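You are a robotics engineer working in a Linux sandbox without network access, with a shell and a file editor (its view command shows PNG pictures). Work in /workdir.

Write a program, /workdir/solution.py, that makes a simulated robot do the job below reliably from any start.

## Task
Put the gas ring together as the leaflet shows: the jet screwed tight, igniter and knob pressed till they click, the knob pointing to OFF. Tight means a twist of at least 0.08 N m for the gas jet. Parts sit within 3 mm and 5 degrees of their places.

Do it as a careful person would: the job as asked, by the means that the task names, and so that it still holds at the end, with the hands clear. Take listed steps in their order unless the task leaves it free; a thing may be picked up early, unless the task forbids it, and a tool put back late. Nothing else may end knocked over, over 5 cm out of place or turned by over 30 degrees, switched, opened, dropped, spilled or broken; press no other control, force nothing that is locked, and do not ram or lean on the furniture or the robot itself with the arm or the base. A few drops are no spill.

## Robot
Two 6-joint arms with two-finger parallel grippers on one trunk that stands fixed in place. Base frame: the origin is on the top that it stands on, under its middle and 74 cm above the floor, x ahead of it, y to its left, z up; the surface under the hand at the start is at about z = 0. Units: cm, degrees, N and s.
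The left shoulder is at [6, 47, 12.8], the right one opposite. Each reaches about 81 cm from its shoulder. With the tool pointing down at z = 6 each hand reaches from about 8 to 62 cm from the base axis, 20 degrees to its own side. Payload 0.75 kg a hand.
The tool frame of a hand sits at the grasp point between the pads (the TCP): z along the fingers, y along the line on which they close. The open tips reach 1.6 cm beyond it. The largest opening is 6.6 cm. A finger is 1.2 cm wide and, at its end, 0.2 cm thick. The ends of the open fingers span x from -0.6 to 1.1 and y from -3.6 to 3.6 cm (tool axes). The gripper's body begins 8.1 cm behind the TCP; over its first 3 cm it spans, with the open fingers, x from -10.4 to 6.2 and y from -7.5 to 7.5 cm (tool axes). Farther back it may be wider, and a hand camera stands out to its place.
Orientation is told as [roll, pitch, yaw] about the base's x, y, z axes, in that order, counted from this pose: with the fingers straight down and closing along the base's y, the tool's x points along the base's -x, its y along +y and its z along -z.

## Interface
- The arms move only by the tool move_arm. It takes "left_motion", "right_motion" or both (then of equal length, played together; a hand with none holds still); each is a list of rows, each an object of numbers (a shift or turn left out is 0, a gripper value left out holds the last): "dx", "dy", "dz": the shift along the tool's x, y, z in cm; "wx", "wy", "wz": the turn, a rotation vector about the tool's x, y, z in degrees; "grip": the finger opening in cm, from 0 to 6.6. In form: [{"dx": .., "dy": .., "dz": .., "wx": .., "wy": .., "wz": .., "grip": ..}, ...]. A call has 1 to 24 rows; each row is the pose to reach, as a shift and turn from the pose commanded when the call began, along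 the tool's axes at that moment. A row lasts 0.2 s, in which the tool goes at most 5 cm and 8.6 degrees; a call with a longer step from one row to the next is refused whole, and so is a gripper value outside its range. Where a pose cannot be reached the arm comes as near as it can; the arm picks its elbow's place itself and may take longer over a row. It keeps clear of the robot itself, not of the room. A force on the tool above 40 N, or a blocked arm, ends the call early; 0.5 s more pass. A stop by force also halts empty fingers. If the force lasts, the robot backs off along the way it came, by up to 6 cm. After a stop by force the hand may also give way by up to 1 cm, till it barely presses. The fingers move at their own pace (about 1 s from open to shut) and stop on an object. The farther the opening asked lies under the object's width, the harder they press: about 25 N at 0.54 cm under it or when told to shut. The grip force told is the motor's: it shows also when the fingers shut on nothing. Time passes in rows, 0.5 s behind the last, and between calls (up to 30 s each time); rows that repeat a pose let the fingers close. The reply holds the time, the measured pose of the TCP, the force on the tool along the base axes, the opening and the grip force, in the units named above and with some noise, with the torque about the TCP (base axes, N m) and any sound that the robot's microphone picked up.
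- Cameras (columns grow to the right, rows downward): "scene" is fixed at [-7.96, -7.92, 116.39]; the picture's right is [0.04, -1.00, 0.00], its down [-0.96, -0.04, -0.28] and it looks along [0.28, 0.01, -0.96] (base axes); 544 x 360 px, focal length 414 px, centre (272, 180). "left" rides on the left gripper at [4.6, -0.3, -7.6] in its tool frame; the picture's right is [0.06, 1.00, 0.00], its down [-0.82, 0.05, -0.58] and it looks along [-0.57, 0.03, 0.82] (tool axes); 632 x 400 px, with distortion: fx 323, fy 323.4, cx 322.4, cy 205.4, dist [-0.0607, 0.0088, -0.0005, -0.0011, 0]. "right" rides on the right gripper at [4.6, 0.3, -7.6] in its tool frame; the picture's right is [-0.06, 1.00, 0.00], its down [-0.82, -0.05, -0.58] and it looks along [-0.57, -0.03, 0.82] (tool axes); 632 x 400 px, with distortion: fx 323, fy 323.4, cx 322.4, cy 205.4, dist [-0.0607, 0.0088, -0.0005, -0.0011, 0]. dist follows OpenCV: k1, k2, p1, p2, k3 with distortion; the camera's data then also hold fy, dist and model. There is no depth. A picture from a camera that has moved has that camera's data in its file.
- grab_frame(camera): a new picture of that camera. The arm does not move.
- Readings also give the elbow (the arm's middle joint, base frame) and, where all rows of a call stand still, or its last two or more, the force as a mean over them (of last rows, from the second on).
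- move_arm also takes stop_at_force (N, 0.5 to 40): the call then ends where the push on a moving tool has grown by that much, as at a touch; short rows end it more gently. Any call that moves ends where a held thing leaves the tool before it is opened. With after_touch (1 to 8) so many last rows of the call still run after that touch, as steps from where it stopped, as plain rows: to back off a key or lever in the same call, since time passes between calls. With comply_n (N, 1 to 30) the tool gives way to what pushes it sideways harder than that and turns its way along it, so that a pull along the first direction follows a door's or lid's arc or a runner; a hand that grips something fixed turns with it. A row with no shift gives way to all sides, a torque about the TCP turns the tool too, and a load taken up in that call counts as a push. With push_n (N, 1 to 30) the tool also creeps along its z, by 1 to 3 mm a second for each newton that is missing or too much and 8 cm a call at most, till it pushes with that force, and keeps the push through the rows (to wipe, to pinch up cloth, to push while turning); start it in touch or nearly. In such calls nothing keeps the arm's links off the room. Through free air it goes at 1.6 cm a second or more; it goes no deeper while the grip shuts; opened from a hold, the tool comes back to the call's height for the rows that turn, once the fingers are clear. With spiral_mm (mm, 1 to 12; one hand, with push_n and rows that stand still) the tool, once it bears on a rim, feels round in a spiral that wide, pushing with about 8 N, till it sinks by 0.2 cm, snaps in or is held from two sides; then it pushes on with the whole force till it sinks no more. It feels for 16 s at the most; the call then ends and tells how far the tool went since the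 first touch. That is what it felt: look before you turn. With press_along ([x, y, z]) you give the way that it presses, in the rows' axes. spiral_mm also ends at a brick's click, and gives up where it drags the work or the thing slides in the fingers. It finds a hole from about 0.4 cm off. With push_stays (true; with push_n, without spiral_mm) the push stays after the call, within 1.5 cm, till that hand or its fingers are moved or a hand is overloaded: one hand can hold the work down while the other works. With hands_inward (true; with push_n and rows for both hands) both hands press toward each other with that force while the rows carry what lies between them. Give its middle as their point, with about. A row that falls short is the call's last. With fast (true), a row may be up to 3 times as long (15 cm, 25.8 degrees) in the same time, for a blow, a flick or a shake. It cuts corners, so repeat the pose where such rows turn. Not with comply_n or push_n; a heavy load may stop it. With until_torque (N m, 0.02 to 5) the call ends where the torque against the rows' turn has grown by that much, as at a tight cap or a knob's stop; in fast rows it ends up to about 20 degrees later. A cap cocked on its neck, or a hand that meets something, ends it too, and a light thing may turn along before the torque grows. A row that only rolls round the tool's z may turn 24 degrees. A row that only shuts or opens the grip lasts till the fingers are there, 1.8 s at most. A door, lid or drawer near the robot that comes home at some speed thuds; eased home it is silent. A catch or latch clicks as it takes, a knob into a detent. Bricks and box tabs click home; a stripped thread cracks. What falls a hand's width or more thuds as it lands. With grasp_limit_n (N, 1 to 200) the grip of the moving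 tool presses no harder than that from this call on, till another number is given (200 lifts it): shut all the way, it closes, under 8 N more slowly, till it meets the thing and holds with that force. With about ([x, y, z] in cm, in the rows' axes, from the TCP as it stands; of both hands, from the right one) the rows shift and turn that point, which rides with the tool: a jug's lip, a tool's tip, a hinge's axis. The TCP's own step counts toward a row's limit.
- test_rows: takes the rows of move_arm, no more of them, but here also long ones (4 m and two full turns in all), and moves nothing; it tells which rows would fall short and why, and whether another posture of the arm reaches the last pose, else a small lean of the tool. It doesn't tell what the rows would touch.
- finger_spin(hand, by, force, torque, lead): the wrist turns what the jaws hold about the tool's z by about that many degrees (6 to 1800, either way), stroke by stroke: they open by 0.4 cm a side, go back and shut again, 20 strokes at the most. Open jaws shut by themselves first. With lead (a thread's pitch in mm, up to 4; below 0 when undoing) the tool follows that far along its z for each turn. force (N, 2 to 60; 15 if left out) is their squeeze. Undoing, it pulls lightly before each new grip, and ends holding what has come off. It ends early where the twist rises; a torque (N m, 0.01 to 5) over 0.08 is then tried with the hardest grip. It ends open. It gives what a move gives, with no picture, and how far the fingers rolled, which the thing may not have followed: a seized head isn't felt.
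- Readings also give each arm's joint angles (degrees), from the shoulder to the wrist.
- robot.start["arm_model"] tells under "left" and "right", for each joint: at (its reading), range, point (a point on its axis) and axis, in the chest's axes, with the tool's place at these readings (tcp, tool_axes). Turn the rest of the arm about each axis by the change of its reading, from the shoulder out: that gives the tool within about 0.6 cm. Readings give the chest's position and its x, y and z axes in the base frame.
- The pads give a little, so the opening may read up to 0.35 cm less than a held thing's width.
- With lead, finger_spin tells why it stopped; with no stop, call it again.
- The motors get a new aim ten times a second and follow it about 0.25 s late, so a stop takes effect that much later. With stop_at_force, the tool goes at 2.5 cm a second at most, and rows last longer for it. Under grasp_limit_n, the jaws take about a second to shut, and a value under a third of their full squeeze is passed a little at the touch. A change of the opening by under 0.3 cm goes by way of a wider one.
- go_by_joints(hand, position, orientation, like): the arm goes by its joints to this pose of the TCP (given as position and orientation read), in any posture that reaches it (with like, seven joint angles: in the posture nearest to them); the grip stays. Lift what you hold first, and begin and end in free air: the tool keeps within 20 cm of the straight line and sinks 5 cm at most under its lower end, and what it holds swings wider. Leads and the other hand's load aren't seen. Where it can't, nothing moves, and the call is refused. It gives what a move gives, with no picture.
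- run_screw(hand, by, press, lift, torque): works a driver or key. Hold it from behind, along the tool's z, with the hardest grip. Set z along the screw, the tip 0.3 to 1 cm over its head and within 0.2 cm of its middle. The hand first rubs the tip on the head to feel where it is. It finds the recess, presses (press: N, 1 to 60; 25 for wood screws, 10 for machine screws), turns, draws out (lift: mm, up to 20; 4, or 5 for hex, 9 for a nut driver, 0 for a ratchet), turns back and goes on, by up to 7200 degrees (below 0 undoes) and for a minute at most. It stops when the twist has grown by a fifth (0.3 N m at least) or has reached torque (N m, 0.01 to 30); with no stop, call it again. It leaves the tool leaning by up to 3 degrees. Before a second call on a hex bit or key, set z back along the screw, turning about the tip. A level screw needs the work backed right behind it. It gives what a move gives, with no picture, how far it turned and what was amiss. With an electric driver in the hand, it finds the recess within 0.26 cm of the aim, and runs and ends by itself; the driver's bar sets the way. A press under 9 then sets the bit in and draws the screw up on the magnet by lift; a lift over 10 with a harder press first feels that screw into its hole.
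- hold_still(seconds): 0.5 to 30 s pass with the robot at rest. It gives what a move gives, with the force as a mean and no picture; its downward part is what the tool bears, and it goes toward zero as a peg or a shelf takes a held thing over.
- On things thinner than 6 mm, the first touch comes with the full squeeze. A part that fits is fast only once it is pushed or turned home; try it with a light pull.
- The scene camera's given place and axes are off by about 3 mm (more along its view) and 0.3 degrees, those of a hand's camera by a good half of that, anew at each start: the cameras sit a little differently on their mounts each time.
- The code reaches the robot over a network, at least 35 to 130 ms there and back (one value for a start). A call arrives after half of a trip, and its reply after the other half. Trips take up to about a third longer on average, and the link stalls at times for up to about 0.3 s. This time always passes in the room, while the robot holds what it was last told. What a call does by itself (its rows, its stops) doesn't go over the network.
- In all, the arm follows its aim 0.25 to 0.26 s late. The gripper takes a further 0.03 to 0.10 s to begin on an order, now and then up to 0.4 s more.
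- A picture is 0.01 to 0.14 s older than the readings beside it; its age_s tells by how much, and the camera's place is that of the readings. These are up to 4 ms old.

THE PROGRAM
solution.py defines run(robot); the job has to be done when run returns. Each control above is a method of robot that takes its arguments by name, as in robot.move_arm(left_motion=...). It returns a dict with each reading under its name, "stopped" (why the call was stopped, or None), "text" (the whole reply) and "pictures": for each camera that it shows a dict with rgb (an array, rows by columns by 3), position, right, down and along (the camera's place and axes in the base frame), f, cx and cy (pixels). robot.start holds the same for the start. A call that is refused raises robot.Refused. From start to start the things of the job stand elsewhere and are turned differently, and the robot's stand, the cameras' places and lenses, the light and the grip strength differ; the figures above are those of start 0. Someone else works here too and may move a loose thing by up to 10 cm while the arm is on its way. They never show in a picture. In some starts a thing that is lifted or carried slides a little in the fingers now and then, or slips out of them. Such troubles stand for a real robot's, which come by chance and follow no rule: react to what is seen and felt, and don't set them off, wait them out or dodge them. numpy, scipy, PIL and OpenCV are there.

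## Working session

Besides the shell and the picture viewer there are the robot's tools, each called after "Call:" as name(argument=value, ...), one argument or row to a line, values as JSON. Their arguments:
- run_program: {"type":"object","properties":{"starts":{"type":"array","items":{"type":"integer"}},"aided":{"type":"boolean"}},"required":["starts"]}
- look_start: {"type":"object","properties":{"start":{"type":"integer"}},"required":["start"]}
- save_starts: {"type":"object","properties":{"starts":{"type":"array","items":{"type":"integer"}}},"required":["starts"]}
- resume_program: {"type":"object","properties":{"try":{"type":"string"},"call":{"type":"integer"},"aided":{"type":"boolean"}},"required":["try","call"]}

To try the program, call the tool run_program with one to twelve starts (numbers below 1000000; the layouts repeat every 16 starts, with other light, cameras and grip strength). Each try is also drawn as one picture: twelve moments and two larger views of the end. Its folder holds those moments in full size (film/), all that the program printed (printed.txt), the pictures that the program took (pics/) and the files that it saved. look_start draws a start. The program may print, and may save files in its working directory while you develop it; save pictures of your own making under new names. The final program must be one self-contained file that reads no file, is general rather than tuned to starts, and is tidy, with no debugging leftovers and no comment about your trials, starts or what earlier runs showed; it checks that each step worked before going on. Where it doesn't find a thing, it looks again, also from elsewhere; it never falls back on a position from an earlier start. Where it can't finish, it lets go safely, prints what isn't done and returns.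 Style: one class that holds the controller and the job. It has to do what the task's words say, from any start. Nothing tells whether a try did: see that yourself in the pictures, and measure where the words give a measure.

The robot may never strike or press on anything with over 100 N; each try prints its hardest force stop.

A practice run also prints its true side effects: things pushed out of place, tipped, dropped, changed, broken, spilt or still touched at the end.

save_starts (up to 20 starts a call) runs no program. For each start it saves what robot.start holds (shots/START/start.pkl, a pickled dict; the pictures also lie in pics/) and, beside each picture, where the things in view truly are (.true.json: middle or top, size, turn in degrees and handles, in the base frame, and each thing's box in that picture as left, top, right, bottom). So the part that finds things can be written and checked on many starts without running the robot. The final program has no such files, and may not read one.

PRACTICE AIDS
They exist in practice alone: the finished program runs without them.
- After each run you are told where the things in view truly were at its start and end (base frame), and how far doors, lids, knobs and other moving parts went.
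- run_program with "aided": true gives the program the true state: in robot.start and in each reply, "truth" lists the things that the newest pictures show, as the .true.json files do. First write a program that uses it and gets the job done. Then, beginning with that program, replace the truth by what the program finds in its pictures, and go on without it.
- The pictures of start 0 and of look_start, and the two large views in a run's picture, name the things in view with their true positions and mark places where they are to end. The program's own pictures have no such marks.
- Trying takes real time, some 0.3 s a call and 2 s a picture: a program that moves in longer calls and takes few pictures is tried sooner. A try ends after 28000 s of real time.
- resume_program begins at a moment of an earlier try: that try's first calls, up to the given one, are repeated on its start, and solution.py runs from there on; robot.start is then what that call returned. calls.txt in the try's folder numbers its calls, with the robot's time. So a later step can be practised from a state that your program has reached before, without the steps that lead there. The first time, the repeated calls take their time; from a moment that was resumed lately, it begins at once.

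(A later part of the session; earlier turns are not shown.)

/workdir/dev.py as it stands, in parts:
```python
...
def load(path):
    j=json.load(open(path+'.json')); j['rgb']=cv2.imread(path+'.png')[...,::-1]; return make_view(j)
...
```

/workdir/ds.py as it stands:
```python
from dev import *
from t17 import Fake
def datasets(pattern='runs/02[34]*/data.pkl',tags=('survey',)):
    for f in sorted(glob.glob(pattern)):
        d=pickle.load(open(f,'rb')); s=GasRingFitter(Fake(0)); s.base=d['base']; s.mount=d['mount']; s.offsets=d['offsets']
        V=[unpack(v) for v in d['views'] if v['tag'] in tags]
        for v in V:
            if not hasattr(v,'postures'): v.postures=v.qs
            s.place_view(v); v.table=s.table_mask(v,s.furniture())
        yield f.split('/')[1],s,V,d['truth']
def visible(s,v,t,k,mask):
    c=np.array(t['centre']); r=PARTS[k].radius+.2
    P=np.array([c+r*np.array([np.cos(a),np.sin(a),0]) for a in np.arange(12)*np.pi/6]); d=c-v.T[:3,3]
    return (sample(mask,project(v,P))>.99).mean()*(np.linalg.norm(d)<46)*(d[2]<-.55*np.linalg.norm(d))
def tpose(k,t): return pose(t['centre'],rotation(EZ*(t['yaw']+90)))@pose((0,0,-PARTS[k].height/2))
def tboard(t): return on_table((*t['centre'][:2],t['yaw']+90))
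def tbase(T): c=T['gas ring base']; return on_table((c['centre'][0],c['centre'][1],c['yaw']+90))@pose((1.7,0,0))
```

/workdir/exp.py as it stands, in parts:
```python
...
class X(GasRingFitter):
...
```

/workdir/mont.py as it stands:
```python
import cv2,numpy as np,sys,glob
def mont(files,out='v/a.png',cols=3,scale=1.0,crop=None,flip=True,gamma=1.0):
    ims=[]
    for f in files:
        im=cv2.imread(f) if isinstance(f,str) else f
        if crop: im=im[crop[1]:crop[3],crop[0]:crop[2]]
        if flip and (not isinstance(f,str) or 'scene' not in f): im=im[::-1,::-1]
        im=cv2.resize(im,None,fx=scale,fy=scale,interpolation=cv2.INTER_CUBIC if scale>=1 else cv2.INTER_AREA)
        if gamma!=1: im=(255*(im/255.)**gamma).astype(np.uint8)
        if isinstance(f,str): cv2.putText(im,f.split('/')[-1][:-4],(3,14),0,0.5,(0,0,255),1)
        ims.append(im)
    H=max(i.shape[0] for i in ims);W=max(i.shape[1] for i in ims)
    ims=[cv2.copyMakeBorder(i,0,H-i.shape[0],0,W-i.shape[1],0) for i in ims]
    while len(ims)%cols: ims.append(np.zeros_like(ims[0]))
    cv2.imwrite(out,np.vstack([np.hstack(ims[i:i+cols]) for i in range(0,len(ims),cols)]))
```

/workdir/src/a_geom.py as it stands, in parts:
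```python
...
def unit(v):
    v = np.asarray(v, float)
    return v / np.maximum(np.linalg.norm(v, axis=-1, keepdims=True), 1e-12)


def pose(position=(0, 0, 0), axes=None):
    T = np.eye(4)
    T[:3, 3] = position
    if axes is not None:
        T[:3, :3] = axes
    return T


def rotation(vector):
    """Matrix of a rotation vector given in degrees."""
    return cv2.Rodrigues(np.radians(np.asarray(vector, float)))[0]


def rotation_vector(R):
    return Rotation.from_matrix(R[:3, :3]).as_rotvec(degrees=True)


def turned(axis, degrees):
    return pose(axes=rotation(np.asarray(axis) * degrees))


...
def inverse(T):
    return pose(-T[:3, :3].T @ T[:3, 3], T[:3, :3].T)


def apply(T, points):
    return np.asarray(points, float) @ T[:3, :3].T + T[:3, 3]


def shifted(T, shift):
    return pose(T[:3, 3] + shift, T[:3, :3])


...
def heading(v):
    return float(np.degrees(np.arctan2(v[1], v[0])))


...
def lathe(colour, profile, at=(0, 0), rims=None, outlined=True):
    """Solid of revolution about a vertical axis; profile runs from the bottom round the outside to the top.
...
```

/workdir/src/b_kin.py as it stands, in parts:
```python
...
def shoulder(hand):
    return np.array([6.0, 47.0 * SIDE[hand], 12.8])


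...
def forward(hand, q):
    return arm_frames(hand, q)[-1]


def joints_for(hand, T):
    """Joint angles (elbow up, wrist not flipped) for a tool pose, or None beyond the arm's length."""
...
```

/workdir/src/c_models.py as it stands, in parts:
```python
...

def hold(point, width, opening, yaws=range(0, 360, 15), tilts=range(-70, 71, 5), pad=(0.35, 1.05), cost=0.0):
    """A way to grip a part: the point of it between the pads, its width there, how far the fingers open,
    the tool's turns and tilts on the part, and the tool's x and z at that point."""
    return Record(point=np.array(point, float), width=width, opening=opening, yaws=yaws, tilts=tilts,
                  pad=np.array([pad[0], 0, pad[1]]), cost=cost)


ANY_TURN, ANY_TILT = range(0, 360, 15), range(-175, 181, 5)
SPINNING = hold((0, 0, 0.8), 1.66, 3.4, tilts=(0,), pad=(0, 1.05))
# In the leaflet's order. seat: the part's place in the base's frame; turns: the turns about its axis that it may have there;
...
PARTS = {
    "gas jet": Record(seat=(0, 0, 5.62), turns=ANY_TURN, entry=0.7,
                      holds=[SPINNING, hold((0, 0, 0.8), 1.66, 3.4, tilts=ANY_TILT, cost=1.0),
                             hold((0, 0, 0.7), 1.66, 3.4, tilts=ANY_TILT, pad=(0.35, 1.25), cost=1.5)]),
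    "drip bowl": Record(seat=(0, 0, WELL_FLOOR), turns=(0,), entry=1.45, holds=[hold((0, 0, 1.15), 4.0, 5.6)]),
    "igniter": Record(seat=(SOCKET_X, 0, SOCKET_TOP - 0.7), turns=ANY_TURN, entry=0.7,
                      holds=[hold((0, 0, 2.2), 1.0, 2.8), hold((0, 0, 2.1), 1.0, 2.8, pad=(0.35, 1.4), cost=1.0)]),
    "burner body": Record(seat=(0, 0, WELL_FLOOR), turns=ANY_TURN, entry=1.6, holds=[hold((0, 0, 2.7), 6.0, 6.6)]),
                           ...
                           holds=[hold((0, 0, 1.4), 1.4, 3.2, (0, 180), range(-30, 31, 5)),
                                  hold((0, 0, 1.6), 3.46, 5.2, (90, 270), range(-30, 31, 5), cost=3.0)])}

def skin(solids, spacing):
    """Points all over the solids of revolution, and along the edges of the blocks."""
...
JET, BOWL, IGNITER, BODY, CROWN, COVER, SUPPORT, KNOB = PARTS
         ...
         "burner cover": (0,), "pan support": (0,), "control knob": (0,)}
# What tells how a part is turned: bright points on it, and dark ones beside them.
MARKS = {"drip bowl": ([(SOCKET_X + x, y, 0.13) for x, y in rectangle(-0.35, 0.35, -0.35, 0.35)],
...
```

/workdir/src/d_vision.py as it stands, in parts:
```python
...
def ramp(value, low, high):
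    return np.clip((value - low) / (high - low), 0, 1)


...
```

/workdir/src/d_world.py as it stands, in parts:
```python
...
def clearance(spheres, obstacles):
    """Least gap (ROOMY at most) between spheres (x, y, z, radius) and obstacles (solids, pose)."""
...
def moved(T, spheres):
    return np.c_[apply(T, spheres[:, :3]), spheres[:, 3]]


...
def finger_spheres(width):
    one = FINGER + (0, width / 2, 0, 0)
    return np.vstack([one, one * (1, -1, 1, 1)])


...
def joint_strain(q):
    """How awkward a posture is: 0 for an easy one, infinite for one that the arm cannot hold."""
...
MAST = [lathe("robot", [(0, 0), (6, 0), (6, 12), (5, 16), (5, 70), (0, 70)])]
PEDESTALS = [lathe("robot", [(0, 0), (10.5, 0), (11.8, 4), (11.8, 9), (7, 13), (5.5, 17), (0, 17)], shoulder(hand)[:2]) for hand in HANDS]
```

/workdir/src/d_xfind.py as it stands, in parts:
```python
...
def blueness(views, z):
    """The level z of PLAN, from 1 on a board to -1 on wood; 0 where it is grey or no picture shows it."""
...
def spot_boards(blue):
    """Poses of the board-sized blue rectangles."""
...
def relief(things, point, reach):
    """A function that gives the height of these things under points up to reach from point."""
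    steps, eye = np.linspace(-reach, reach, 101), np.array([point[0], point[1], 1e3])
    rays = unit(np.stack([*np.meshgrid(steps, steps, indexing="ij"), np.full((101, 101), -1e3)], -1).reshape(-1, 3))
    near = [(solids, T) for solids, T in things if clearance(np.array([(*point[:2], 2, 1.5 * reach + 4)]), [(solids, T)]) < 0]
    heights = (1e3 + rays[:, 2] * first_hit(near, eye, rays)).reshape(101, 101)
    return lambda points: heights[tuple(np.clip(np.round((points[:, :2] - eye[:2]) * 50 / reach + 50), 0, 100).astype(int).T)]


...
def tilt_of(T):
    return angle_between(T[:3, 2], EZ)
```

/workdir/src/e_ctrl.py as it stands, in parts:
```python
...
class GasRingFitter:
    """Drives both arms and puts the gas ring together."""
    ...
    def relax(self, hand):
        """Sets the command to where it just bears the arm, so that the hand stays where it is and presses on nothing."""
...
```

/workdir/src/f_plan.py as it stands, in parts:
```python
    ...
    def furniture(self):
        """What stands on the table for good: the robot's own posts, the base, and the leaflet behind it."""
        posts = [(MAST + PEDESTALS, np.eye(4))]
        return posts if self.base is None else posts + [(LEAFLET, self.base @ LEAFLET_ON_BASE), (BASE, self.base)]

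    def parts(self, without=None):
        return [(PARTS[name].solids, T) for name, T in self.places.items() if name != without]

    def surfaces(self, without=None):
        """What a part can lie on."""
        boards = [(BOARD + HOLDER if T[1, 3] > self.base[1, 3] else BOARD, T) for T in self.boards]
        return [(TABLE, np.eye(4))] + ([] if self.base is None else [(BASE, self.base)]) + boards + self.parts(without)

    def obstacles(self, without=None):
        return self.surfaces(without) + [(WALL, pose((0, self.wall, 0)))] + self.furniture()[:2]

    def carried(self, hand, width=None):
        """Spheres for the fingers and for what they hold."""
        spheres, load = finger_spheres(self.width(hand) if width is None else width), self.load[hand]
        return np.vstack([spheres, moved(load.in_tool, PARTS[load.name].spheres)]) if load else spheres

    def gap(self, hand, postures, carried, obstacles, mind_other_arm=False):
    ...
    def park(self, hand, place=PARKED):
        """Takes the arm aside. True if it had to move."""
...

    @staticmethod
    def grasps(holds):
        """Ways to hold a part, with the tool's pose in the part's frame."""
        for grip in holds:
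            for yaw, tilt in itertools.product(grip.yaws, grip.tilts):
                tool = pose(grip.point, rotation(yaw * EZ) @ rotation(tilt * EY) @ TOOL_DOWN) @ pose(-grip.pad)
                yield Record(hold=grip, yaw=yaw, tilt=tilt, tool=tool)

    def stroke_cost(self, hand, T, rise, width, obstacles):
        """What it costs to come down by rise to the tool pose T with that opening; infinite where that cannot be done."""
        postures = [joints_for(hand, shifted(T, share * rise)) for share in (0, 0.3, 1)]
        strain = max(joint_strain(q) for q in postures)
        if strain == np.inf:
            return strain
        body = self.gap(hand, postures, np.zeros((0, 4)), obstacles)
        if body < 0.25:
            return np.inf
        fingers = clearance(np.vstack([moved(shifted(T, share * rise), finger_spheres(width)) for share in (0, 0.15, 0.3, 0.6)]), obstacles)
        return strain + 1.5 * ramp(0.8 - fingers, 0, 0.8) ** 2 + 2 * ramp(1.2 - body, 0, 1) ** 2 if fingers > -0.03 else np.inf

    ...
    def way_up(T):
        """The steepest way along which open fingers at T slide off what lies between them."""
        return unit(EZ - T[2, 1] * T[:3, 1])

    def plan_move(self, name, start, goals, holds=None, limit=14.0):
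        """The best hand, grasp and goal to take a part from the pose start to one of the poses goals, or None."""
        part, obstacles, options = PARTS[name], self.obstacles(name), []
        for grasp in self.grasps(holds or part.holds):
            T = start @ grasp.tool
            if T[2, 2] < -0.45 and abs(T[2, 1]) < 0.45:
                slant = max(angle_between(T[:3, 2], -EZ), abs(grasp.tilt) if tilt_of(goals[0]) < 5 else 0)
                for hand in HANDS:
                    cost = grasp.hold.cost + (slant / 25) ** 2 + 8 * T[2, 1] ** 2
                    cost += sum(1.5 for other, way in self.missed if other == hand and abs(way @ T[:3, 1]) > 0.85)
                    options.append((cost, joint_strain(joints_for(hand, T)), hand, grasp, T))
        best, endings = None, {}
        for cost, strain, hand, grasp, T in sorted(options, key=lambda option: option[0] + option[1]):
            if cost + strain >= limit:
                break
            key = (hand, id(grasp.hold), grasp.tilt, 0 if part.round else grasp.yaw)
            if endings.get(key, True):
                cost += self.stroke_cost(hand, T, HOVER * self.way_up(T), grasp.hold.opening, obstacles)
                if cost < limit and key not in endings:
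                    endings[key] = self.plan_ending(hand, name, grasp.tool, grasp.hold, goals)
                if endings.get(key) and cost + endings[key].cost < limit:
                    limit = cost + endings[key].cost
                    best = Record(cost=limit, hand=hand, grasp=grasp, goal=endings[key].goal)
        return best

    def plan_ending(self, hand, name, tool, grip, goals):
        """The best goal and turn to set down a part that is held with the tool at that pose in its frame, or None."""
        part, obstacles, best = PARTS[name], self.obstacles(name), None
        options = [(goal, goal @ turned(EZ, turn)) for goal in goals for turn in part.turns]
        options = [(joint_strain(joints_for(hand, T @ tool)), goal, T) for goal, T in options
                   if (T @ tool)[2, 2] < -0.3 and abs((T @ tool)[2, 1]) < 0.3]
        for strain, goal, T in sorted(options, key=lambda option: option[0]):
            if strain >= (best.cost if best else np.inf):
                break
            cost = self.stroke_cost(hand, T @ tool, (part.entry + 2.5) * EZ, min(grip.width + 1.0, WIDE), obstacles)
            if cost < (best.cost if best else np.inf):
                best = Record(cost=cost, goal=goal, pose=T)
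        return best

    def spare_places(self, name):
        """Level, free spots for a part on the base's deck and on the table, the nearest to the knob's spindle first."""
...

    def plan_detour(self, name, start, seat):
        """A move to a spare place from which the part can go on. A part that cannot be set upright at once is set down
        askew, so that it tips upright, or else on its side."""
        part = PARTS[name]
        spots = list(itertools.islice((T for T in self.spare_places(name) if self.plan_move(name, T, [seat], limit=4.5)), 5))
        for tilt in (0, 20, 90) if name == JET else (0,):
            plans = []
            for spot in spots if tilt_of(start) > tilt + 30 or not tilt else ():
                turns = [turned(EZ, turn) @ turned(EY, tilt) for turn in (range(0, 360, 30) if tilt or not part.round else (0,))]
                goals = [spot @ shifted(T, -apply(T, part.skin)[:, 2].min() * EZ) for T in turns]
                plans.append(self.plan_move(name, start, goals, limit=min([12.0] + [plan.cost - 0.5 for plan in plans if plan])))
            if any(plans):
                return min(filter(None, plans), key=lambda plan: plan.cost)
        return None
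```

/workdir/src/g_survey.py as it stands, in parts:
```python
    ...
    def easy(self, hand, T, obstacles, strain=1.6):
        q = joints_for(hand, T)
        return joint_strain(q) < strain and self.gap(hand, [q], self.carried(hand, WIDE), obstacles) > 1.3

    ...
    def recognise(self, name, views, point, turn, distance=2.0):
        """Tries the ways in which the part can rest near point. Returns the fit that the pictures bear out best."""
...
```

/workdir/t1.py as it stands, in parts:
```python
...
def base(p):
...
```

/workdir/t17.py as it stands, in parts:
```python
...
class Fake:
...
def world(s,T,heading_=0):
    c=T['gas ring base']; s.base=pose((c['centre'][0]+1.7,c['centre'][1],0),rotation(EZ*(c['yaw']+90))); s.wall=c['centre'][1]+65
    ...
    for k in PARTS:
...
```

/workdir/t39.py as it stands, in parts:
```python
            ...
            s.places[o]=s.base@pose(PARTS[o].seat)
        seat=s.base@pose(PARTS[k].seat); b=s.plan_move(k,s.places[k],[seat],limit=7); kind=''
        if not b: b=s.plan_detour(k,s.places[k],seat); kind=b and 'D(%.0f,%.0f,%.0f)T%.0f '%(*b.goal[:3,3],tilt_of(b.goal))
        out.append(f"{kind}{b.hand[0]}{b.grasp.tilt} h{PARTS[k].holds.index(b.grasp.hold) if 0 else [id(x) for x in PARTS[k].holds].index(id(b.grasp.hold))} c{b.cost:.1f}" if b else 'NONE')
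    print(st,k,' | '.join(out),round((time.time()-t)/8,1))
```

```bash
cd /workdir; cat > solution.py <<'E'
import sys; sys.path.insert(0,'/workdir')
from exp import *
def run(robot):
    s=X(robot); h='left'; rng=np.random.default_rng(int(abs(robot.start['left_position'][0])*1000)); out=[]
    s.park(h); s.relax(h); C=s.command[h]
    def row(T):
        L=inverse(C)@T; return dict(zip(("dx","dy","dz","wx","wy","wz"),map(float,np.r_[L[:3,3],rotation_vector(L)])))
    while len(out)<260:
        az=rng.uniform(-95,15); u=rotation(az*EZ)[:,0]; z=rng.uniform(1.5,5)
        R=rotation(az*EZ)@rotation(rng.uniform(-15,60)*EY)@rotation(rng.normal(0,15)*EX)@rotation(rng.uniform(-165,165)*EZ)@TOOL_DOWN
        A,B=(pose(shoulder(h)*(1,1,0)+r*u+z*EZ,R) for r in (27,5))
        if joint_strain(joints_for(h,A))==np.inf: continue
        try: t=robot.test_rows(left_motion=[row(shifted(A,10*EZ)),row(A),row(B)])['text']
        except robot.Refused as e: t='REF '+str(e)
        out.append((A,B,t))
    pickle.dump(out,open('probe.pkl','wb'))
E
```

```text
(no output)
```

Call:
run_program(
  starts=[0,2],
)

```text
start 0: the program ran to its end; ended at 31 s after 263 calls; force stops 0; side effects: none; picture: runs/025_start0/film.png
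truly, at the start (base frame, cm): gas ring base middle [35.0, -6.0, 3.8], turned -90.0 degrees; drip bowl middle [45.4, -42.7, 1.9], turned -170.0 degrees; burner body middle [17.5, -25.4, 1.7], turned -56.0 degrees; flame crown middle [22.4, -43.5, 1.7], turned -23.0 degrees; burner cover middle [25.0, -54.6, 0.9], turned -160.0 degrees; pan support middle [41.1, 32.6, 2.9], turned 155.0 degrees; gas jet middle [23.1, 39.9, 0.8], turned 174.0 degrees; control knob middle [15.4, 32.8, 1.2], turned 121.0 degrees; blue board middle [34.4, 25.1, 1.0], turned -95.0 degrees; blue board middle [33.6, -38.7, 0.5], turned -84.0 degrees; leaflet middle [61.6, -3.4, 13.3], turned -92.0 degrees
truly, at the end (base frame, cm): gas ring base middle [35.0, -6.0, 3.8], turned -90.0 degrees; drip bowl middle [45.4, -42.7, 1.9], turned -170.0 degrees; burner body middle [17.5, -25.4, 1.7], turned -56.0 degrees; flame crown middle [22.4, -43.5, 1.7], turned -23.0 degrees; burner cover middle [25.0, -54.6, 0.9], turned -160.0 degrees; pan support middle [41.1, 32.6, 2.9], turned 155.0 degrees; gas jet middle [23.1, 39.9, 0.8], turned 174.0 degrees; control knob middle [15.4, 32.8, 1.2], turned 121.0 degrees; blue board middle [34.4, 25.1, 1.0], turned -95.0 degrees; blue board middle [33.6, -38.7, 0.5], turned -84.0 degrees; leaflet middle [61.6, -3.4, 13.3], turned -92.0 degrees

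start 2: the program ran to its end; ended at 29 s after 263 calls; force stops 0; side effects: none; picture: runs/025_start2/film.png
truly, at the start (base frame, cm): gas ring base middle [35.0, 4.0, 3.8], turned -90.0 degrees; drip bowl middle [48.7, -36.3, 1.9], turned 149.0 degrees; burner body middle [28.7, -31.5, 2.7], turned -65.0 degrees; flame crown middle [19.1, -21.1, 1.3], turned 148.0 degrees; burner cover middle [22.0, -40.8, 0.7], turned -102.0 degrees; pan support middle [34.4, 39.1, 3.4], turned 126.0 degrees; gas jet middle [15.7, 24.0, 0.9], turned -134.0 degrees; igniter middle [30.8, 19.3, 1.7], turned -6.0 degrees; control knob middle [17.4, 13.1, 1.2], turned 66.0 degrees; blue board middle [37.1, -28.2, 0.5], turned -72.0 degrees; leaflet middle [60.5, 4.0, 13.3], turned -90.0 degrees; blue board middle [33.9, 34.4, 1.0], turned -106.0 degrees
truly, at the end (base frame, cm): gas ring base middle [35.0, 4.0, 3.8], turned -90.0 degrees; drip bowl middle [48.7, -36.3, 1.9], turned 149.0 degrees; burner body middle [28.7, -31.5, 2.7], turned -65.0 degrees; flame crown middle [19.1, -21.1, 1.3], turned 148.0 degrees; burner cover middle [22.0, -40.8, 0.7], turned -102.0 degrees; pan support middle [34.4, 39.1, 3.4], turned 126.0 degrees; gas jet middle [15.7, 24.0, 0.9], turned -134.0 degrees; igniter middle [30.8, 19.3, 1.7], turned -6.0 degrees; control knob middle [17.4, 13.1, 1.2], turned 66.0 degrees; blue board middle [33.9, 34.4, 1.0], turned -106.0 degrees; blue board middle [37.1, -28.2, 0.5], turned -72.0 degrees; leaflet middle [60.5, 4.0, 13.3], turned -90.0 degrees
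```

```bash
cd /workdir; python - <<'E'
import pickle,glob,re,collections
D=[x for f in glob.glob('runs/025*/probe.pkl') for x in pickle.load(open(f,'rb'))]
c=collections.Counter(re.sub(r'-?\d+\.\d+','#',t)[:210] for A,B,t in D)
for k,v in c.most_common(10): print(v,k)
E
```

```text
468 left hand would fall short: row 3 (row 3: the arm would meet the robot's body; short by # cm and # degrees; no clear posture reaches the last pose from here)
49 left hand would fall short: row 1, 2, 3 (row 1: joint 6 at its end (1 is at the shoulder); short by # cm and # degrees; no clear posture reaches the last pose from here)
2 left hand would fall short: row 3 (row 3: joint 6 at its end (1 is at the shoulder); short by # cm and # degrees; no clear posture reaches the last pose from here)
1 left hand would fall short: row 2, 3 (row 2: the arm would meet the robot's body; short by # cm and # degrees; no clear posture reaches the last pose from here)
```

```bash
cd /workdir; cat > t41.py <<'E'
from dev import *
D=[x for f in glob.glob('runs/025*/probe.pkl') for x in pickle.load(open(f,'rb'))]
P=[]
for A,B,t in D:
    m=re.search(r"short: row 3 \(row 3: the arm would meet the robot's body; short by ([\d.]+) cm",t)
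    if m: P.append(shifted(B,float(m[1])*unit(A[:3,3]-B[:3,3])))
P=np.array(P); pickle.dump(P,open('bound.pkl','wb'))
S=shoulder('left')*(1,1,0); r=np.linalg.norm((P[:,:3,3]-S)[:,:2],axis=1); u=unit((P[:,:3,3]-S)*(1,1,0))
tilt=np.degrees(np.arcsin(-np.sum(P[:,:3,2]*u,1))); cx=np.sum(P[:,:3,0]*u,1); az=np.degrees(np.arctan2(u[:,1],u[:,0]))
for lo in range(-15,60,10):
    m=(tilt>=lo)&(tilt<lo+10); print(lo,[np.percentile(r[m&k],[0,50,100]).round(1) if (m&k).any() else None for k in (cx>.5,np.abs(cx)<=.5,cx<-.5)])
m=tilt>35
for lo in range(-100,20,20): k=m&(az>=lo)&(az<lo+20); print('az',lo,np.percentile(r[k],[0,50,100]))
for lo in (1.5,2.5,3.5): k=m&(P[:,2,3]>=lo)&(P[:,2,3]<lo+1); print('z',lo,np.percentile(r[k],[0,50,100]))
g=[clearance(moved(T,np.vstack([HAND_BODY,finger_spheres(6.6)])),[(PEDESTALS,np.eye(4))]) for T in P]; print(np.percentile(g,[0,10,50,90,100]))
E
python t41.py
```

```text
-15 [array([16.5, 17.9, 19.1]), array([18. , 19. , 20.6]), array([13.5, 17.7, 19.7])]
-5 [array([14.8, 16.7, 18.2]), array([16.3, 17.5, 19.7]), array([12.8, 16. , 18.2])]
5 [array([13.6, 15.2, 16.1]), array([15.5, 16.7, 17.5]), array([12.3, 15.5, 16.8])]
15 [array([12. , 14.1, 15.5]), array([14.3, 15.7, 16.2]), array([12.1, 13.8, 16. ])]
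25 [array([12.5, 13.5, 14.8]), array([13.8, 15. , 15.8]), array([11.6, 13.6, 15.2])]
35 [array([11.6, 12.7, 14.2]), array([14.1, 14.9, 15.7]), array([11.8, 13.9, 14.9])]
45 [array([12.5, 13.8, 14.1]), array([12.9, 14.5, 15.6]), array([11.6, 13. , 14.6])]
55 [None, array([13. , 14.2, 15.2]), array([12.7, 12.7, 12.7])]
az -100 [12.4 14.1 14.9]
az -80 [11.8 14.  14.7]
az -60 [11.6  14.55 15.6 ]
az -40 [12.2 14.9 15.7]
az -20 [12.4 14.3 15.3]
az 0 [11.6 13.6 15.3]
z 1.5 [11.6 14.  15.5]
z 2.5 [12.5 14.2 15.6]
z 3.5 [11.8 14.4 15.7]
[-4.09 -1.7  -0.77  0.02  0.44]
```

```bash
cd /workdir; cat > t42.py <<'E'
from dev import *
P=pickle.load(open('bound.pkl','rb')); S=shoulder('left')*(1,1,0); rng=np.random.default_rng(0)
def cyl(p,R,H):
    a=np.hypot(p[...,0],p[...,1])-R; b=p[...,2]-H
    return np.hypot(np.maximum(a,0),np.maximum(b,0))+np.minimum(np.maximum(a,b),0)
def model(x,K):
    sp=x[2:].reshape(K,4); sp=np.vstack([sp,sp*(1,-1,1,1)])
    p=np.einsum('nij,kj->nki',P[:,:3,:3],sp[:,:3])+(P[:,:3,3]-S)[:,None]
    return (cyl(p,x[0],x[1])-sp[:,3])
for K in (2,3,4):
    best=None
    for i in range(25):
        x0=np.r_[rng.uniform(3,11),rng.uniform(2,12),np.c_[rng.normal(0,3,K),rng.uniform(0,6,K),rng.uniform(-12,1,K),rng.uniform(1,4,K)].ravel()]
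        f=least_squares(lambda x: np.r_[model(x,K).min(1),.02*(x[5::4]-2)],x0,loss='soft_l1',f_scale=.1,max_nfev=60)
        if best is None or f.cost<best.cost: best=f
    m=model(best.x,K); print(K,best.x[:2],best.x[2:].reshape(K,4).round(1).tolist(),np.percentile(m.min(1),[0,5,50,95,100]),np.bincount(m.argmin(1)%K))
E
timeout 500 python t42.py
```

```text
2 [15.02 11.59] [[0.1, 3.7, -6.6, -0.3], [0.1, 3.3, 1.3, -3.2]] [-2.11 -0.9   0.    0.81  1.83] [226 242]
3 [16.24 11.36] [[0.1, 3.5, 1.6, -4.7], [0.1, 3.7, -7.7, -1.1], [0.0, -3.4, -4.6, -1.9]] [-2.13 -0.89  0.01  0.78  1.18] [220  87 161]
4 [15.45 12.54] [[0.2, 3.4, 1.3, -3.6], [-1.6, 5.0, -4.6, -2.9], [-0.2, 2.3, -11.8, 0.9], [1.6, 4.6, -5.2, -2.5]] [-2.07 -0.88 -0.    0.68  1.56] [239  77  35 117]
```

```bash
cd /workdir; cat > t43.py <<'E'
from dev import *
P=pickle.load(open('bound.pkl','rb')); S=shoulder('left')*(1,1,0); rng=np.random.default_rng(int(sys.argv[1]))
def box(p,c,a,b,H,r):
    d=np.stack([np.abs(p[...,0]-c)-a,np.abs(p[...,1])-b],-1); h=np.linalg.norm(np.maximum(d,0),axis=-1)+np.minimum(d.max(-1),0)-r; v=p[...,2]-H
    return np.hypot(np.maximum(h,0),np.maximum(v,0))+np.minimum(np.maximum(h,v),0)
def model(x,K):
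    sp=x[5:].reshape(K,4); sp=np.vstack([sp,sp*(1,-1,1,1)])
    p=np.einsum('nij,kj->nki',P[:,:3,:3],sp[:,:3])+(P[:,:3,3]-S)[:,None]
    return (box(p,*x[:5])-sp[:,3])
for K in (2,4):
    best=None
    for i in range(25):
        x0=np.r_[0,rng.uniform(1,8,2),rng.uniform(2,12),rng.uniform(1,8),np.c_[rng.normal(0,2,K),rng.uniform(2,6,K),np.r_[1,rng.uniform(-12,1,K-1)],rng.uniform(1,3,K)].ravel()]
        f=least_squares(lambda x: np.r_[model(x,K).min(1),.3*(x[8]-.5)],x0,loss='soft_l1',f_scale=.1,max_nfev=60)
        if best is None or f.cost<best.cost: best=f
    m=model(best.x,K); print(K,best.x[:5],best.x[5:].reshape(K,4).round(1).tolist(),np.percentile(m.min(1),[0,5,50,95,100]),np.bincount(m.argmin(1)%K))
E
timeout 500 python t43.py 0 & timeout 500 python t43.py 1; wait
```

```text
2 [-0.76  3.17  1.69  6.17  3.  ] [[0.2, 3.3, 0.7, 6.6], [-0.0, 4.0, -6.5, 9.4]] [-1.58 -0.71  0.01  0.8   2.13] [273 195]
4 [-0.36  3.17  2.01 14.89 14.37] [[0.3, 3.3, 1.2, -5.5], [-0.4, 1.5, -12.8, -0.4], [2.0, 5.2, -4.8, -5.2], [-1.6, 4.9, -4.6, -4.9]] [-1.71 -0.52  0.    0.77  1.65] [239  45 106  78]
2 [-0.76  3.17  1.69  6.17  3.  ] [[0.2, 3.3, 0.7, 6.6], [-0.0, 4.0, -6.5, 9.4]] [-1.58 -0.71  0.01  0.8   2.13] [273 195]
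4 [-0.36  3.16  2.01 14.9  14.37] [[0.3, 3.3, 1.2, -5.5], [-1.6, 4.9, -4.6, -4.9], [2.0, 5.2, -4.8, -5.2], [-0.4, 1.5, -12.8, -0.4]] [-1.71 -0.52  0.    0.77  1.65] [239  78 106  45]
```

```bash
cd /workdir; python - <<'E'
import pickle,glob,re,collections
D=[x for f in glob.glob('runs/025*/probe.pkl') for x in pickle.load(open(f,'rb'))]
c=collections.Counter(re.search(r"short by ([\d.]+) cm and ([\d.]+)",t).groups() for A,B,t in D if 'short: row 3 (row 3: the arm' in t)
print(len(c),sorted((float(a),float(b),n) for (a,b),n in c.items())[:60])
E
```

```text
79 [(6.6, 0.0, 3), (6.7, 0.0, 1), (6.8, 0.0, 3), (7.0, 0.0, 2), (7.1, 0.0, 2), (7.2, 0.0, 1), (7.3, 0.0, 3), (7.4, 0.0, 7), (7.5, 0.0, 4), (7.6, 0.0, 4), (7.7, 0.0, 8), (7.8, 0.0, 3), (7.9, 0.0, 2), (8.0, 0.0, 7), (8.1, 0.0, 6), (8.2, 0.0, 6), (8.3, 0.0, 5), (8.4, 0.0, 7), (8.5, 0.0, 8), (8.6, 0.0, 9), (8.7, 0.0, 4), (8.8, 0.0, 7), (8.9, 0.0, 7), (9.0, 0.0, 13), (9.1, 0.0, 12), (9.2, 0.0, 11), (9.3, 0.0, 11), (9.4, 0.0, 8), (9.5, 0.0, 19), (9.6, 0.0, 12), (9.7, 0.0, 1), (9.8, 0.0, 19), (9.9, 0.0, 19), (10.0, 0.0, 13), (10.1, 0.0, 2), (10.2, 0.0, 13), (10.3, 0.0, 10), (10.4, 0.0, 7), (10.5, 0.0, 8), (10.6, 0.0, 16), (10.7, 0.0, 12), (10.8, 0.0, 10), (10.9, 0.0, 2), (11.0, 0.0, 7), (11.1, 0.0, 7), (11.2, 0.0, 2), (11.3, 0.0, 7), (11.4, 0.0, 7), (11.5, 0.0, 4), (11.6, 0.0, 4), (11.7, 0.0, 5), (11.8, 0.0, 6), (11.9, 0.0, 7), (12.0, 0.0, 3), (12.1, 0.0, 8), (12.2, 0.0, 3), (12.3, 0.0, 5), (12.4, 0.0, 6), (12.5, 0.0, 2), (12.6, 0.0, 2)]
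```

```bash
cd /workdir; python - <<'E'
p='src/d_world.py'; s=open(p).read()
a=s.index('PEDESTALS = ')
s=s[:a]+'''PEDESTALS = [lathe("robot", [(0, 0), (10.5, 0), (10.5, 7), (6.5, 12), (5.5, 17), (0, 17)], shoulder(hand)[:2]) for hand in HANDS]
KEEP_OUT = [lathe("robot", [(0, -2), (11.5, -2), (11.5, 9.4), (0, 9.4)], shoulder(hand)[:2]) for hand in HANDS]


def own_room(hand, q, width):
    """How far the hand is from the space round the pedestals into which the robot will not move it."""
    half = np.array([(0.3, width / 2, 1.2, 0.1), (2.0, width / 2 + 1.9, -4.8, 0.4), (-1.6, width / 2 + 1.6, -4.6, 0.7), (-0.4, 1.5, -12.8, 5.1)])
    return clearance(moved(forward(hand, q), np.vstack([half, half * (1, -1, 1, 1)])), [(KEEP_OUT, np.eye(4))])
'''
open(p,'w').write(s)
p='src/f_plan.py'; s=open(p).read()
s=s.replace('''        body = self.gap(hand, postures, np.zeros((0, 4)), obstacles)
''','''        body = min(self.gap(hand, postures, np.zeros((0, 4)), obstacles), *(own_room(hand, q - self.offsets[hand], width) for q in postures))
''')
open(p,'w').write(s)
p='src/g_survey.py'; s=open(p).read()
s=s.replace('''        return joint_strain(q) < strain and self.gap(hand, [q], self.carried(hand, WIDE), obstacles) > 1.3''','''        return joint_strain(q) < strain and min(self.gap(hand, [q], self.carried(hand, WIDE), obstacles), own_room(hand, q, WIDE)) > 1.3''')
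open(p,'w').write(s)
p='src/c_models.py'; s=open(p).read()
s=s.replace('''                                  hold((0, 0, 1.6), 3.46''','''                                  hold((0, 0, 1.55), 1.4, 3.2, (0, 180), (-50, -45, -40, -35, 35, 40, 45, 50), cost=1.0),
                                  hold((0, 0, 1.6), 3.46''')
open(p,'w').write(s)
E
cat > t44.py <<'E'
from ds import *
for run,s,V,T in datasets():
    k={'16':[JET],'19':[IGNITER,JET],'31':[IGNITER],'23':[BODY]}.get(run[-2:],[])
    for k in k:
        s.boards=spot_boards(blueness(V,1.0)); W=sorted([v for v in V if visible(s,v,T[k],k,v.table)>.7],key=lambda v:-np.linalg.norm(v.T[:3,3]-T[k]['centre']))[-2:]
        if W: f=s.recognise(k,W,np.array(T[k]['centre']),0); print(run,k,len(W),round(f.quality,2),tilt_of(f.T),heading(f.T[:2,2]),T[k]['yaw'],T[k]['size'])
E
python t44.py; python t39.py 0 & python t39.py 1 > /tmp/o2; wait; cat /tmp/o2
```

```text
023_start16 gas jet 2 0.54 88.1219716383637 80.7440676492169 174.0 [1.7, 1.7, 1.7]
024_start19 igniter 1 0.5 97.50344170508052 -99.03740915968346 -12.0 [1.0, 1.0, 3.4]
024_start23 burner body 1 0.55 55.427733296020456 -72.29122710524105 -92.0 [6.0, 6.0, 3.4]
0 control knob l20 h0 c1.2 | l15 h2 c3.9 | l15 h2 c4.1 | l20 h2 c4.2 | l20 h2 c4.7 | D(12,-8,0)T0 l15 h0 c0.9 | D(12,-8,0)T0 l15 h0 c1.0 | D(12,-8,0)T0 l20 h0 c1.1 1.4
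10 control knob l5 h2 c3.8 | l20 h0 c1.1 | l10 h0 c0.3 | l5 h0 c0.1 | l5 h0 c0.1 | l10 h0 c0.2 | l20 h0 c1.0 | l5 h2 c3.6 0.4
3 gas jet D(25,4,7)T90 l-140 h2 c2.8 | D(25,4,7)T90 l-140 h2 c2.7 | D(25,4,7)T90 l-140 h2 c2.9 | D(25,4,7)T90 l135 h2 c2.7 | D(25,4,7)T90 l135 h2 c2.8 | D(25,4,7)T90 l135 h2 c2.7 | D(25,4,7)T90 l-140 h2 c2.9 | D(25,4,7)T90 l-140 h2 c2.7 21.5
15 igniter l-50 h0 c4.9 | l-45 h0 c4.2 | l50 h0 c5.1 | l-50 h0 c5.5 | NONE | NONE | l50 h0 c6.2 | D(23,13,6)T0 l55 h0 c6.6 1.1
1 control knob NONE | NONE | NONE | NONE | NONE | l30 h2 c5.0 | NONE | NONE 3.7
0 gas jet NONE | l-45 h1 c6.1 | D(25,-1,6)T20 l80 h1 c3.3 | D(25,-1,6)T20 l80 h1 c3.2 | NONE | D(25,-1,6)T0 l50 h2 c10.1 | D(25,-1,6)T0 l45 h1 c7.7 | D(25,-1,6)T0 l50 h1 c9.1 9.6
3 igniter NONE | l55 h0 c6.4 | l45 h0 c4.4 | l50 h0 c5.6 | l45 h0 c4.5 | l45 h0 c4.7 | r45 h0 c6.3 | NONE 1.2
7 burner body r-30 h0 c1.5 | r-30 h0 c1.5 | r-15 h0 c0.5 | r30 h0 c2.8 | r45 h0 c4.7 | r35 h0 c2.7 | r-30 h0 c1.6 | r-30 h0 c1.5 0.3
```

```bash
cd /workdir; cat > t40.py <<'E'
from t17 import *
ALL=pickle.load(open('layouts.pkl','rb'))
s=GasRingFitter(Fake(1)); world(s,ALL[1]); k=KNOB; ob=s.obstacles(k)
P=s.places[k]; print(P[:3],s.boards[0][:3,3])
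for g in s.grasps(PARTS[k].holds[:2]):
    T=P@g.tool; q=joints_for('left',T)
    if g.tilt*(g.yaw-90)>=25*90: print(g.yaw,g.tilt,q.round(),round(joint_strain(q),1),round(s.gap('left',[q],np.zeros((0,4)),ob),2),round(own_room('left',q,3.2),2),round(clearance(moved(T,finger_spheres(g.hold.opening)),ob),2),s.stroke_cost('left',T,4*s.way_up(T),3.2,ob))
E
python t40.py
```

```text
[[-0.7  -0.63 -0.35 18.7 ]
 [ 0.64 -0.76  0.08 40.71]
 [-0.32 -0.17  0.93  0.68]] [31.7 26.2  0. ]
0 -30 [  41.  -20.  154.  -11.   59. -171.] 1.1 -2.44 0.4 0.63 inf
0 -25 [  41.  -25.  156.  -11.   56. -170.] 1.0 -3.81 -0.11 0.4 inf
180 25 [ 41. -23. 155. -11.  55.  10.] 0.0 -0.17 0.54 0.67 inf
180 30 [ 41. -18. 152. -11.  58.   9.] 0.0 0.93 1.07 0.63 inf
0 -50 [  40.   -3.  143.   -9.   72. -172.] inf 1.5 1.5 0.67 inf
0 -45 [  40.   -7.  145.   -9.   68. -172.] 1.3 1.5 1.5 0.69 inf
0 -40 [  40.  -11.  148.  -10.   65. -172.] 1.2 0.34 1.4 0.71 2.770147818868275
0 -35 [  41.  -16.  151.  -10.   62. -171.] 1.2 -1.07 0.88 0.74 inf
180 35 [ 41. -14. 150. -10.  61.   9.] 0.0 1.1 1.5 0.74 1.6814065274426242
180 40 [ 40. -10. 147. -10.  65.   8.] 0.0 -0.17 1.5 0.71 inf
180 45 [ 40.  -5. 144.  -9.  68.   8.] 0.0 -0.85 1.5 0.69 inf
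180 50 [ 39.  -1. 142.  -9.  71.   8.] 0.0 -1.98 1.5 0.67 inf
```

```bash
cd /workdir; cat > t40.py <<'E'
from t17 import *
ALL=pickle.load(open('layouts.pkl','rb'))
s=GasRingFitter(Fake(1)); world(s,ALL[1]); k=KNOB
for o in list(PARTS)[:-1]: s.places[o]=s.base@pose(PARTS[o].seat)
seat=s.base@pose(PARTS[k].seat); P=s.places[k]
for T in itertools.islice(s.spare_places(k),10):
    b=s.plan_move(k,T,[seat],limit=9); c=s.plan_move(k,P,[T@turned(EZ,a) for a in range(0,360,30)])
    print(T[:3,3],b and (b.hand,b.grasp.tilt,round(b.cost,1)),c and (c.hand,c.grasp.tilt,round(c.cost,1)))
E
python t40.py
```

```text
[  6.5 -12.5   0. ] ('right', 10, np.float64(0.5)) None
[  4.  -12.5   0. ] ('right', 20, np.float64(1.9)) None
[ 16.5 -27.5   1. ] ('right', 0, np.float64(0.1)) None
[ 24.  -27.5   1. ] ('right', 0, np.float64(0.1)) None
[ 19. -30.   1.] ('right', 0, np.float64(0.1)) None
[26.5 17.5  1. ] ('left', -5, np.float64(0.5)) ('left', 40, np.float64(3.9))
[ 31.5 -27.5   1. ] ('right', 0, np.float64(0.1)) None
[ 26.5 -30.    1. ] ('right', 0, np.float64(0.1)) None
[24. 20.  1.] ('left', -5, np.float64(0.5)) ('left', 40, np.float64(3.8))
[ 21.5 -32.5   1. ] ('right', 0, np.float64(0.1)) None
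```

```bash
cd /workdir; cat > t40.py <<'E'
from t17 import *
ALL=pickle.load(open('layouts.pkl','rb'))
s=GasRingFitter(Fake(1)); world(s,ALL[1]); k=KNOB; part=PARTS[k]
for o in list(PARTS)[:-1]: s.places[o]=s.base@pose(PARTS[o].seat)
ring = part.skin[:, :2] * (1 + 0.5 / part.radius) @ np.eye(2, 3)
for p in (apply(s.base,(-12.2,4.7,0)),np.array([11.5,-5,.8]),np.array([11.5,5,.8])):
    h=relief(s.surfaces(k),p,1.45*part.radius+1)(p+ring); T=pose((p[0],p[1],h.max()))
    print(h.min(),h.max(),[round(clearance(moved(T,part.spheres),[o]),2) for o in s.parts(k)+s.furniture()[:2]])
E
python t40.py
```

```text
6.0 10.480000000000018 [1.5, 1.5, 1.5, 1.5, 1.5, 1.5, 1.5, 1.5, 1.5]
0.0 6.001999999999953 [1.5, 1.5, 1.5, 1.5, 1.5, 1.5, 1.5, 1.5, 1.5]
0.0 6.001999999999953 [1.5, 1.5, 1.5, 1.5, 1.5, 1.5, 1.5, 1.5, 1.5]
```

```bash
cd /workdir; python - <<'E'
p='src/d_xfind.py'; s=open(p).read()
s=s.replace("steps, eye = np.linspace(-reach, reach, 101), np.array([point[0], point[1], 1e3])","steps, eye = np.linspace(-reach, reach, 100), np.array([point[0], point[1], 1e3])").replace("np.full((101, 101), -1e3)","np.full((100, 100), -1e3)").replace(".reshape(101, 101)",".reshape(100, 100)").replace("np.clip(np.round((points[:, :2] - eye[:2]) * 50 / reach + 50), 0, 100)","np.clip((points[:, :2] - eye[:2]) * 49.5 / reach + 50, 0, 99)")
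open(p,'w').write(s)
p='src/f_plan.py'; s=open(p).read()
a=s.index('    def plan_detour(')
s=s[:a]+'''    def plan_detour(self, name, start, seat):
        """A move to a spare place from which the part can go on. A part that cannot be set upright at once is set down
        askew, so that it tips upright, or else on its side, turned another way."""
        part, spots = PARTS[name], list(itertools.islice(self.spare_places(name), 40))
        spots = [spot for n, spot in enumerate(spots) if all(np.linalg.norm(spot[:3, 3] - other[:3, 3]) > 5 for other in spots[:n:2])]
        for tilt in DETOURS.get(name, (0,)) if tilt_of(start) > 45 else (0,):
            best, turns = None, [turned(EZ, turn) @ turned(EY, tilt) for turn in (range(0, 360, 30) if tilt or not part.round else (0,))]
            for spot in spots[:8]:
                goals = [spot @ shifted(T, -apply(T, part.skin)[:, 2].min() * EZ - apply(T, part.middle) * (1, 1, 0)) for T in turns]
                if tilt > 45 or not part.round:
                    goals = [goal for goal in goals if self.plan_move(name, goal, [seat], limit=6.0, first=True)]
                elif not self.plan_move(name, spot, [seat], limit=4.5, first=True):
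                    continue
                best = goals and self.plan_move(name, start, goals, limit=best.cost - 0.5 if best else 9.0) or best
                if best and best.cost < 4:
                    break
            if best:
                return best
        return None
'''
s=s.replace("def plan_move(self, name, start, goals, holds=None, limit=14.0):","def plan_move(self, name, start, goals, holds=None, limit=14.0, first=False):").replace('''        """The best hand, grasp and goal to take a part from the pose start to one of the poses goals, or None."""''','''        """The best (or the first) hand, grasp and goal to take a part from the pose start to one of the poses goals, or None."""''').replace("            if cost + strain >= limit:\n","            if cost + strain >= limit or first and best:\n")
s=s.replace('''                    options.append((cost, joint_strain(joints_for(hand, T)), hand, grasp, T))''','''                    if cost < limit and np.linalg.norm(T[:3, 3] - shoulder(hand)) < 80:
                        options.append((cost, joint_strain(joints_for(hand, T)), hand, grasp, T))''')
open(p,'w').write(s)
p='src/c_models.py'; s=open(p).read()
s=s.replace('''# What tells how''','''# The tilts at which a fallen part may be set down on its way back to upright, the best first.
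DETOURS = {JET: (0, 20, 90), IGNITER: (0, 90), BODY: (0, 57)}
# What tells how''')
open(p,'w').write(s)
E
python t39.py 0 & python t39.py 1 > /tmp/o2; wait; cat /tmp/o2
```

```text
0 control knob l20 h0 c1.2 | l15 h2 c3.9 | l15 h2 c3.9 | l15 h2 c4.1 | l20 h2 c4.8 | D(25,-1,6)T0 l15 h0 c0.5 | D(25,-1,6)T0 l15 h0 c0.5 | D(25,-1,6)T0 l15 h0 c0.6 1.3
10 control knob l5 h2 c3.8 | l20 h0 c1.1 | l10 h0 c0.3 | l5 h0 c0.1 | l5 h0 c0.1 | l10 h0 c0.2 | l20 h0 c1.0 | l5 h2 c3.6 0.4
3 gas jet NONE | NONE | NONE | NONE | NONE | NONE | NONE | NONE 27.4
15 igniter D(23,13,6)T0 l-55 h1 c7.5 | l-50 h1 c6.8 | D(23,13,6)T0 l50 h1 c7.0 | NONE | NONE | NONE | NONE | NONE 11.3
1 control knob D(20,-1,6)T0 l35 h1 c4.4 | D(20,-1,6)T0 l30 h0 c1.8 | D(19,10,0)T0 l40 h1 c4.5 | NONE | NONE | l30 h2 c5.0 | NONE | D(19,10,0)T0 l40 h1 c4.9 6.7
0 gas jet NONE | NONE | D(25,-1,6)T20 l80 h1 c3.3 | NONE | NONE | NONE | D(25,-1,6)T0 l45 h1 c7.7 | NONE 20.5
3 igniter NONE | NONE | D(25,4,6)T0 l60 h1 c8.9 | NONE | NONE | NONE | NONE | NONE 15.0
7 burner body r-30 h0 c1.5 | r-25 h0 c1.0 | r-15 h0 c0.5 | r20 h0 c1.1 | r20 h0 c0.9 | r35 h0 c3.2 | r-30 h0 c1.6 | r-30 h0 c1.5 0.2
```

```bash
cd /workdir; python - <<'E'
p='src/c_models.py'; s=open(p).read()
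a=s.index('def hold(point'); b=s.index('ANY_TURN, ANY_TILT')
s=s[:a]+'''def hold(point, width, opening, yaws=range(0, 360, 15), tilts=range(-70, 71, 5), pad=(0.35, 1.05), cost=0.0):
    """A way to grip a part: the point of it between the pads, its width there, how far the fingers open, the tool's turns
    and tilts on the part, and the tool's x and z at that point. tools are the tool's poses in the part's frame."""
    angles, pad = list(itertools.product(yaws, tilts)), np.array([pad[0], 0, pad[1]])
    tools = np.array([pose(point, rotation(yaw * EZ) @ rotation(tilt * EY) @ TOOL_DOWN) @ pose(-pad) for yaw, tilt in angles])
    return Record(width=width, opening=opening, angles=angles, tools=tools, pad=pad, cost=cost)


'''+s[b:]
s=s.replace("pad=(0.35, 1.4), cost=1.0)","pad=(0.35, 1.42), cost=0.5)").replace("tilts=ANY_TILT, cost=1.0)","tilts=ANY_TILT, cost=0.7)").replace("pad=(0.35, 1.25), cost=1.5)","pad=(0.35, 1.25), cost=1.2)")
open(p,'w').write(s)
p='src/f_plan.py'; s=open(p).read()
a=s.index('    @staticmethod\n    def grasps('); b=s.index('    def stroke_cost(')
s=s[:a]+s[b:]
a=s.index('        for grasp in self.grasps(holds or part.holds):'); b=s.index('    def plan_ending(')
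s=s[:a]+'''        upright_goal = tilt_of(goals[0]) < 5
        for number, grip in enumerate(holds or part.holds):
            tools = start @ grip.tools
            for index in np.flatnonzero((tools[:, 2, 2] < -0.45) & (np.abs(tools[:, 2, 1]) < 0.45)):
                T, (yaw, tilt) = tools[index], grip.angles[index]
                for hand in HANDS:
                    cost = grip.cost + (max(np.degrees(np.arccos(min(-T[2, 2], 1))), abs(tilt) * upright_goal) / 25) ** 2 + 8 * T[2, 1] ** 2
                    cost += sum(1.5 for other, way in self.missed if other == hand and abs(way @ T[:3, 1]) > 0.85)
                    if cost < limit and np.linalg.norm(T[:3, 3] - shoulder(hand)) < 80:
                        options.append(Record(cost=cost, strain=joint_strain(joints_for(hand, T)), hand=hand, hold=grip, tilt=tilt,
                                              tool=grip.tools[index], kind=(hand, number, tilt, 0 if part.round else yaw)))
        best, endings = None, {}
        for option in sorted(options, key=lambda option: option.cost + option.strain):
            if option.cost + option.strain >= limit or first and best:
                break
            if endings.get(option.kind, True):
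                T = start @ option.tool
                option.cost += self.stroke_cost(option.hand, T, HOVER * self.way_up(T), option.hold.opening, obstacles)
                if option.cost < limit and option.kind not in endings:
                    endings[option.kind] = self.plan_ending(option.hand, name, option.tool, option.hold, goals)
                ending = endings.get(option.kind)
                if ending and option.cost + ending.cost < limit:
                    best, limit = option, option.cost + ending.cost
                    best.cost, best.goal = limit, ending.goal
        return best

'''+s[b:]
s=s.replace("if fingers > -0.03 else","if fingers > -0.1 else").replace("[seat], limit=6.0, first=True)]","[seat], limit=7.5 if tilt else 4.5, first=True)]").replace("1.5 * ramp(0.8 - fingers, 0, 0.8) ** 2","1.2 * ramp(0.8 - fingers, 0, 0.8) ** 2")
open(p,'w').write(s)
E
sed -i 's/b.grasp.tilt/b.tilt/g; s/b.grasp.hold/b.hold/g; s/limit=7)/limit=8.5)/' t39.py t17.py
python t39.py 0 & python t39.py 1 > /tmp/o2; wait; cat /tmp/o2
```

```text
0 control knob l20 h0 c1.2 | l15 h2 c3.8 | l15 h2 c3.8 | l15 h2 c4.1 | l20 h2 c4.7 | D(25,-1,6)T0 l15 h0 c0.5 | D(25,-1,6)T0 l15 h0 c0.5 | D(25,-1,6)T0 l15 h0 c0.6 1.5
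10 control knob l5 h2 c3.7 | l20 h0 c1.1 | l10 h0 c0.3 | l5 h0 c0.1 | l5 h0 c0.1 | l10 h0 c0.2 | l20 h0 c1.0 | l5 h2 c3.4 0.4
3 gas jet D(25,4,7)T90 l-140 h2 c2.3 | D(25,4,7)T90 l-140 h2 c2.3 | D(25,4,7)T90 l-140 h2 c2.4 | D(25,4,7)T90 l135 h2 c2.4 | D(25,4,7)T90 l135 h2 c2.4 | D(25,4,7)T90 l135 h2 c2.4 | D(25,4,7)T90 l-140 h2 c2.4 | D(25,4,7)T90 l-140 h2 c2.3 15.8
15 igniter l50 h1 c7.2 | l-50 h1 c6.0 | l50 h1 c6.4 | NONE | NONE | NONE | NONE | NONE 11.7
1 control knob D(20,-1,6)T0 l35 h1 c4.4 | D(20,-1,6)T0 l30 h0 c1.8 | D(19,10,0)T0 l40 h1 c4.5 | NONE | NONE | l30 h2 c4.9 | NONE | D(19,10,0)T0 l40 h1 c4.9 8.2
0 gas jet D(24,-1,6)T20 l-85 h2 c4.7 | NONE | D(25,-1,6)T20 l80 h1 c2.7 | D(25,-1,6)T20 l80 h2 c4.6 | D(24,-1,6)T20 l85 h2 c5.5 | D(25,-1,7)T90 l105 h2 c5.2 | l45 h1 c6.4 | D(24,-1,6)T20 l-85 h2 c4.7 12.6
3 igniter NONE | NONE | D(25,4,6)T0 l60 h1 c8.1 | D(25,2,6)T90 l70 h1 c3.0 | NONE | NONE | NONE | NONE 15.9
7 burner body r-30 h0 c1.5 | r-25 h0 c1.0 | r-15 h0 c0.5 | r20 h0 c1.1 | r20 h0 c0.9 | r35 h0 c3.2 | r-30 h0 c1.6 | r-30 h0 c1.5 0.2
```

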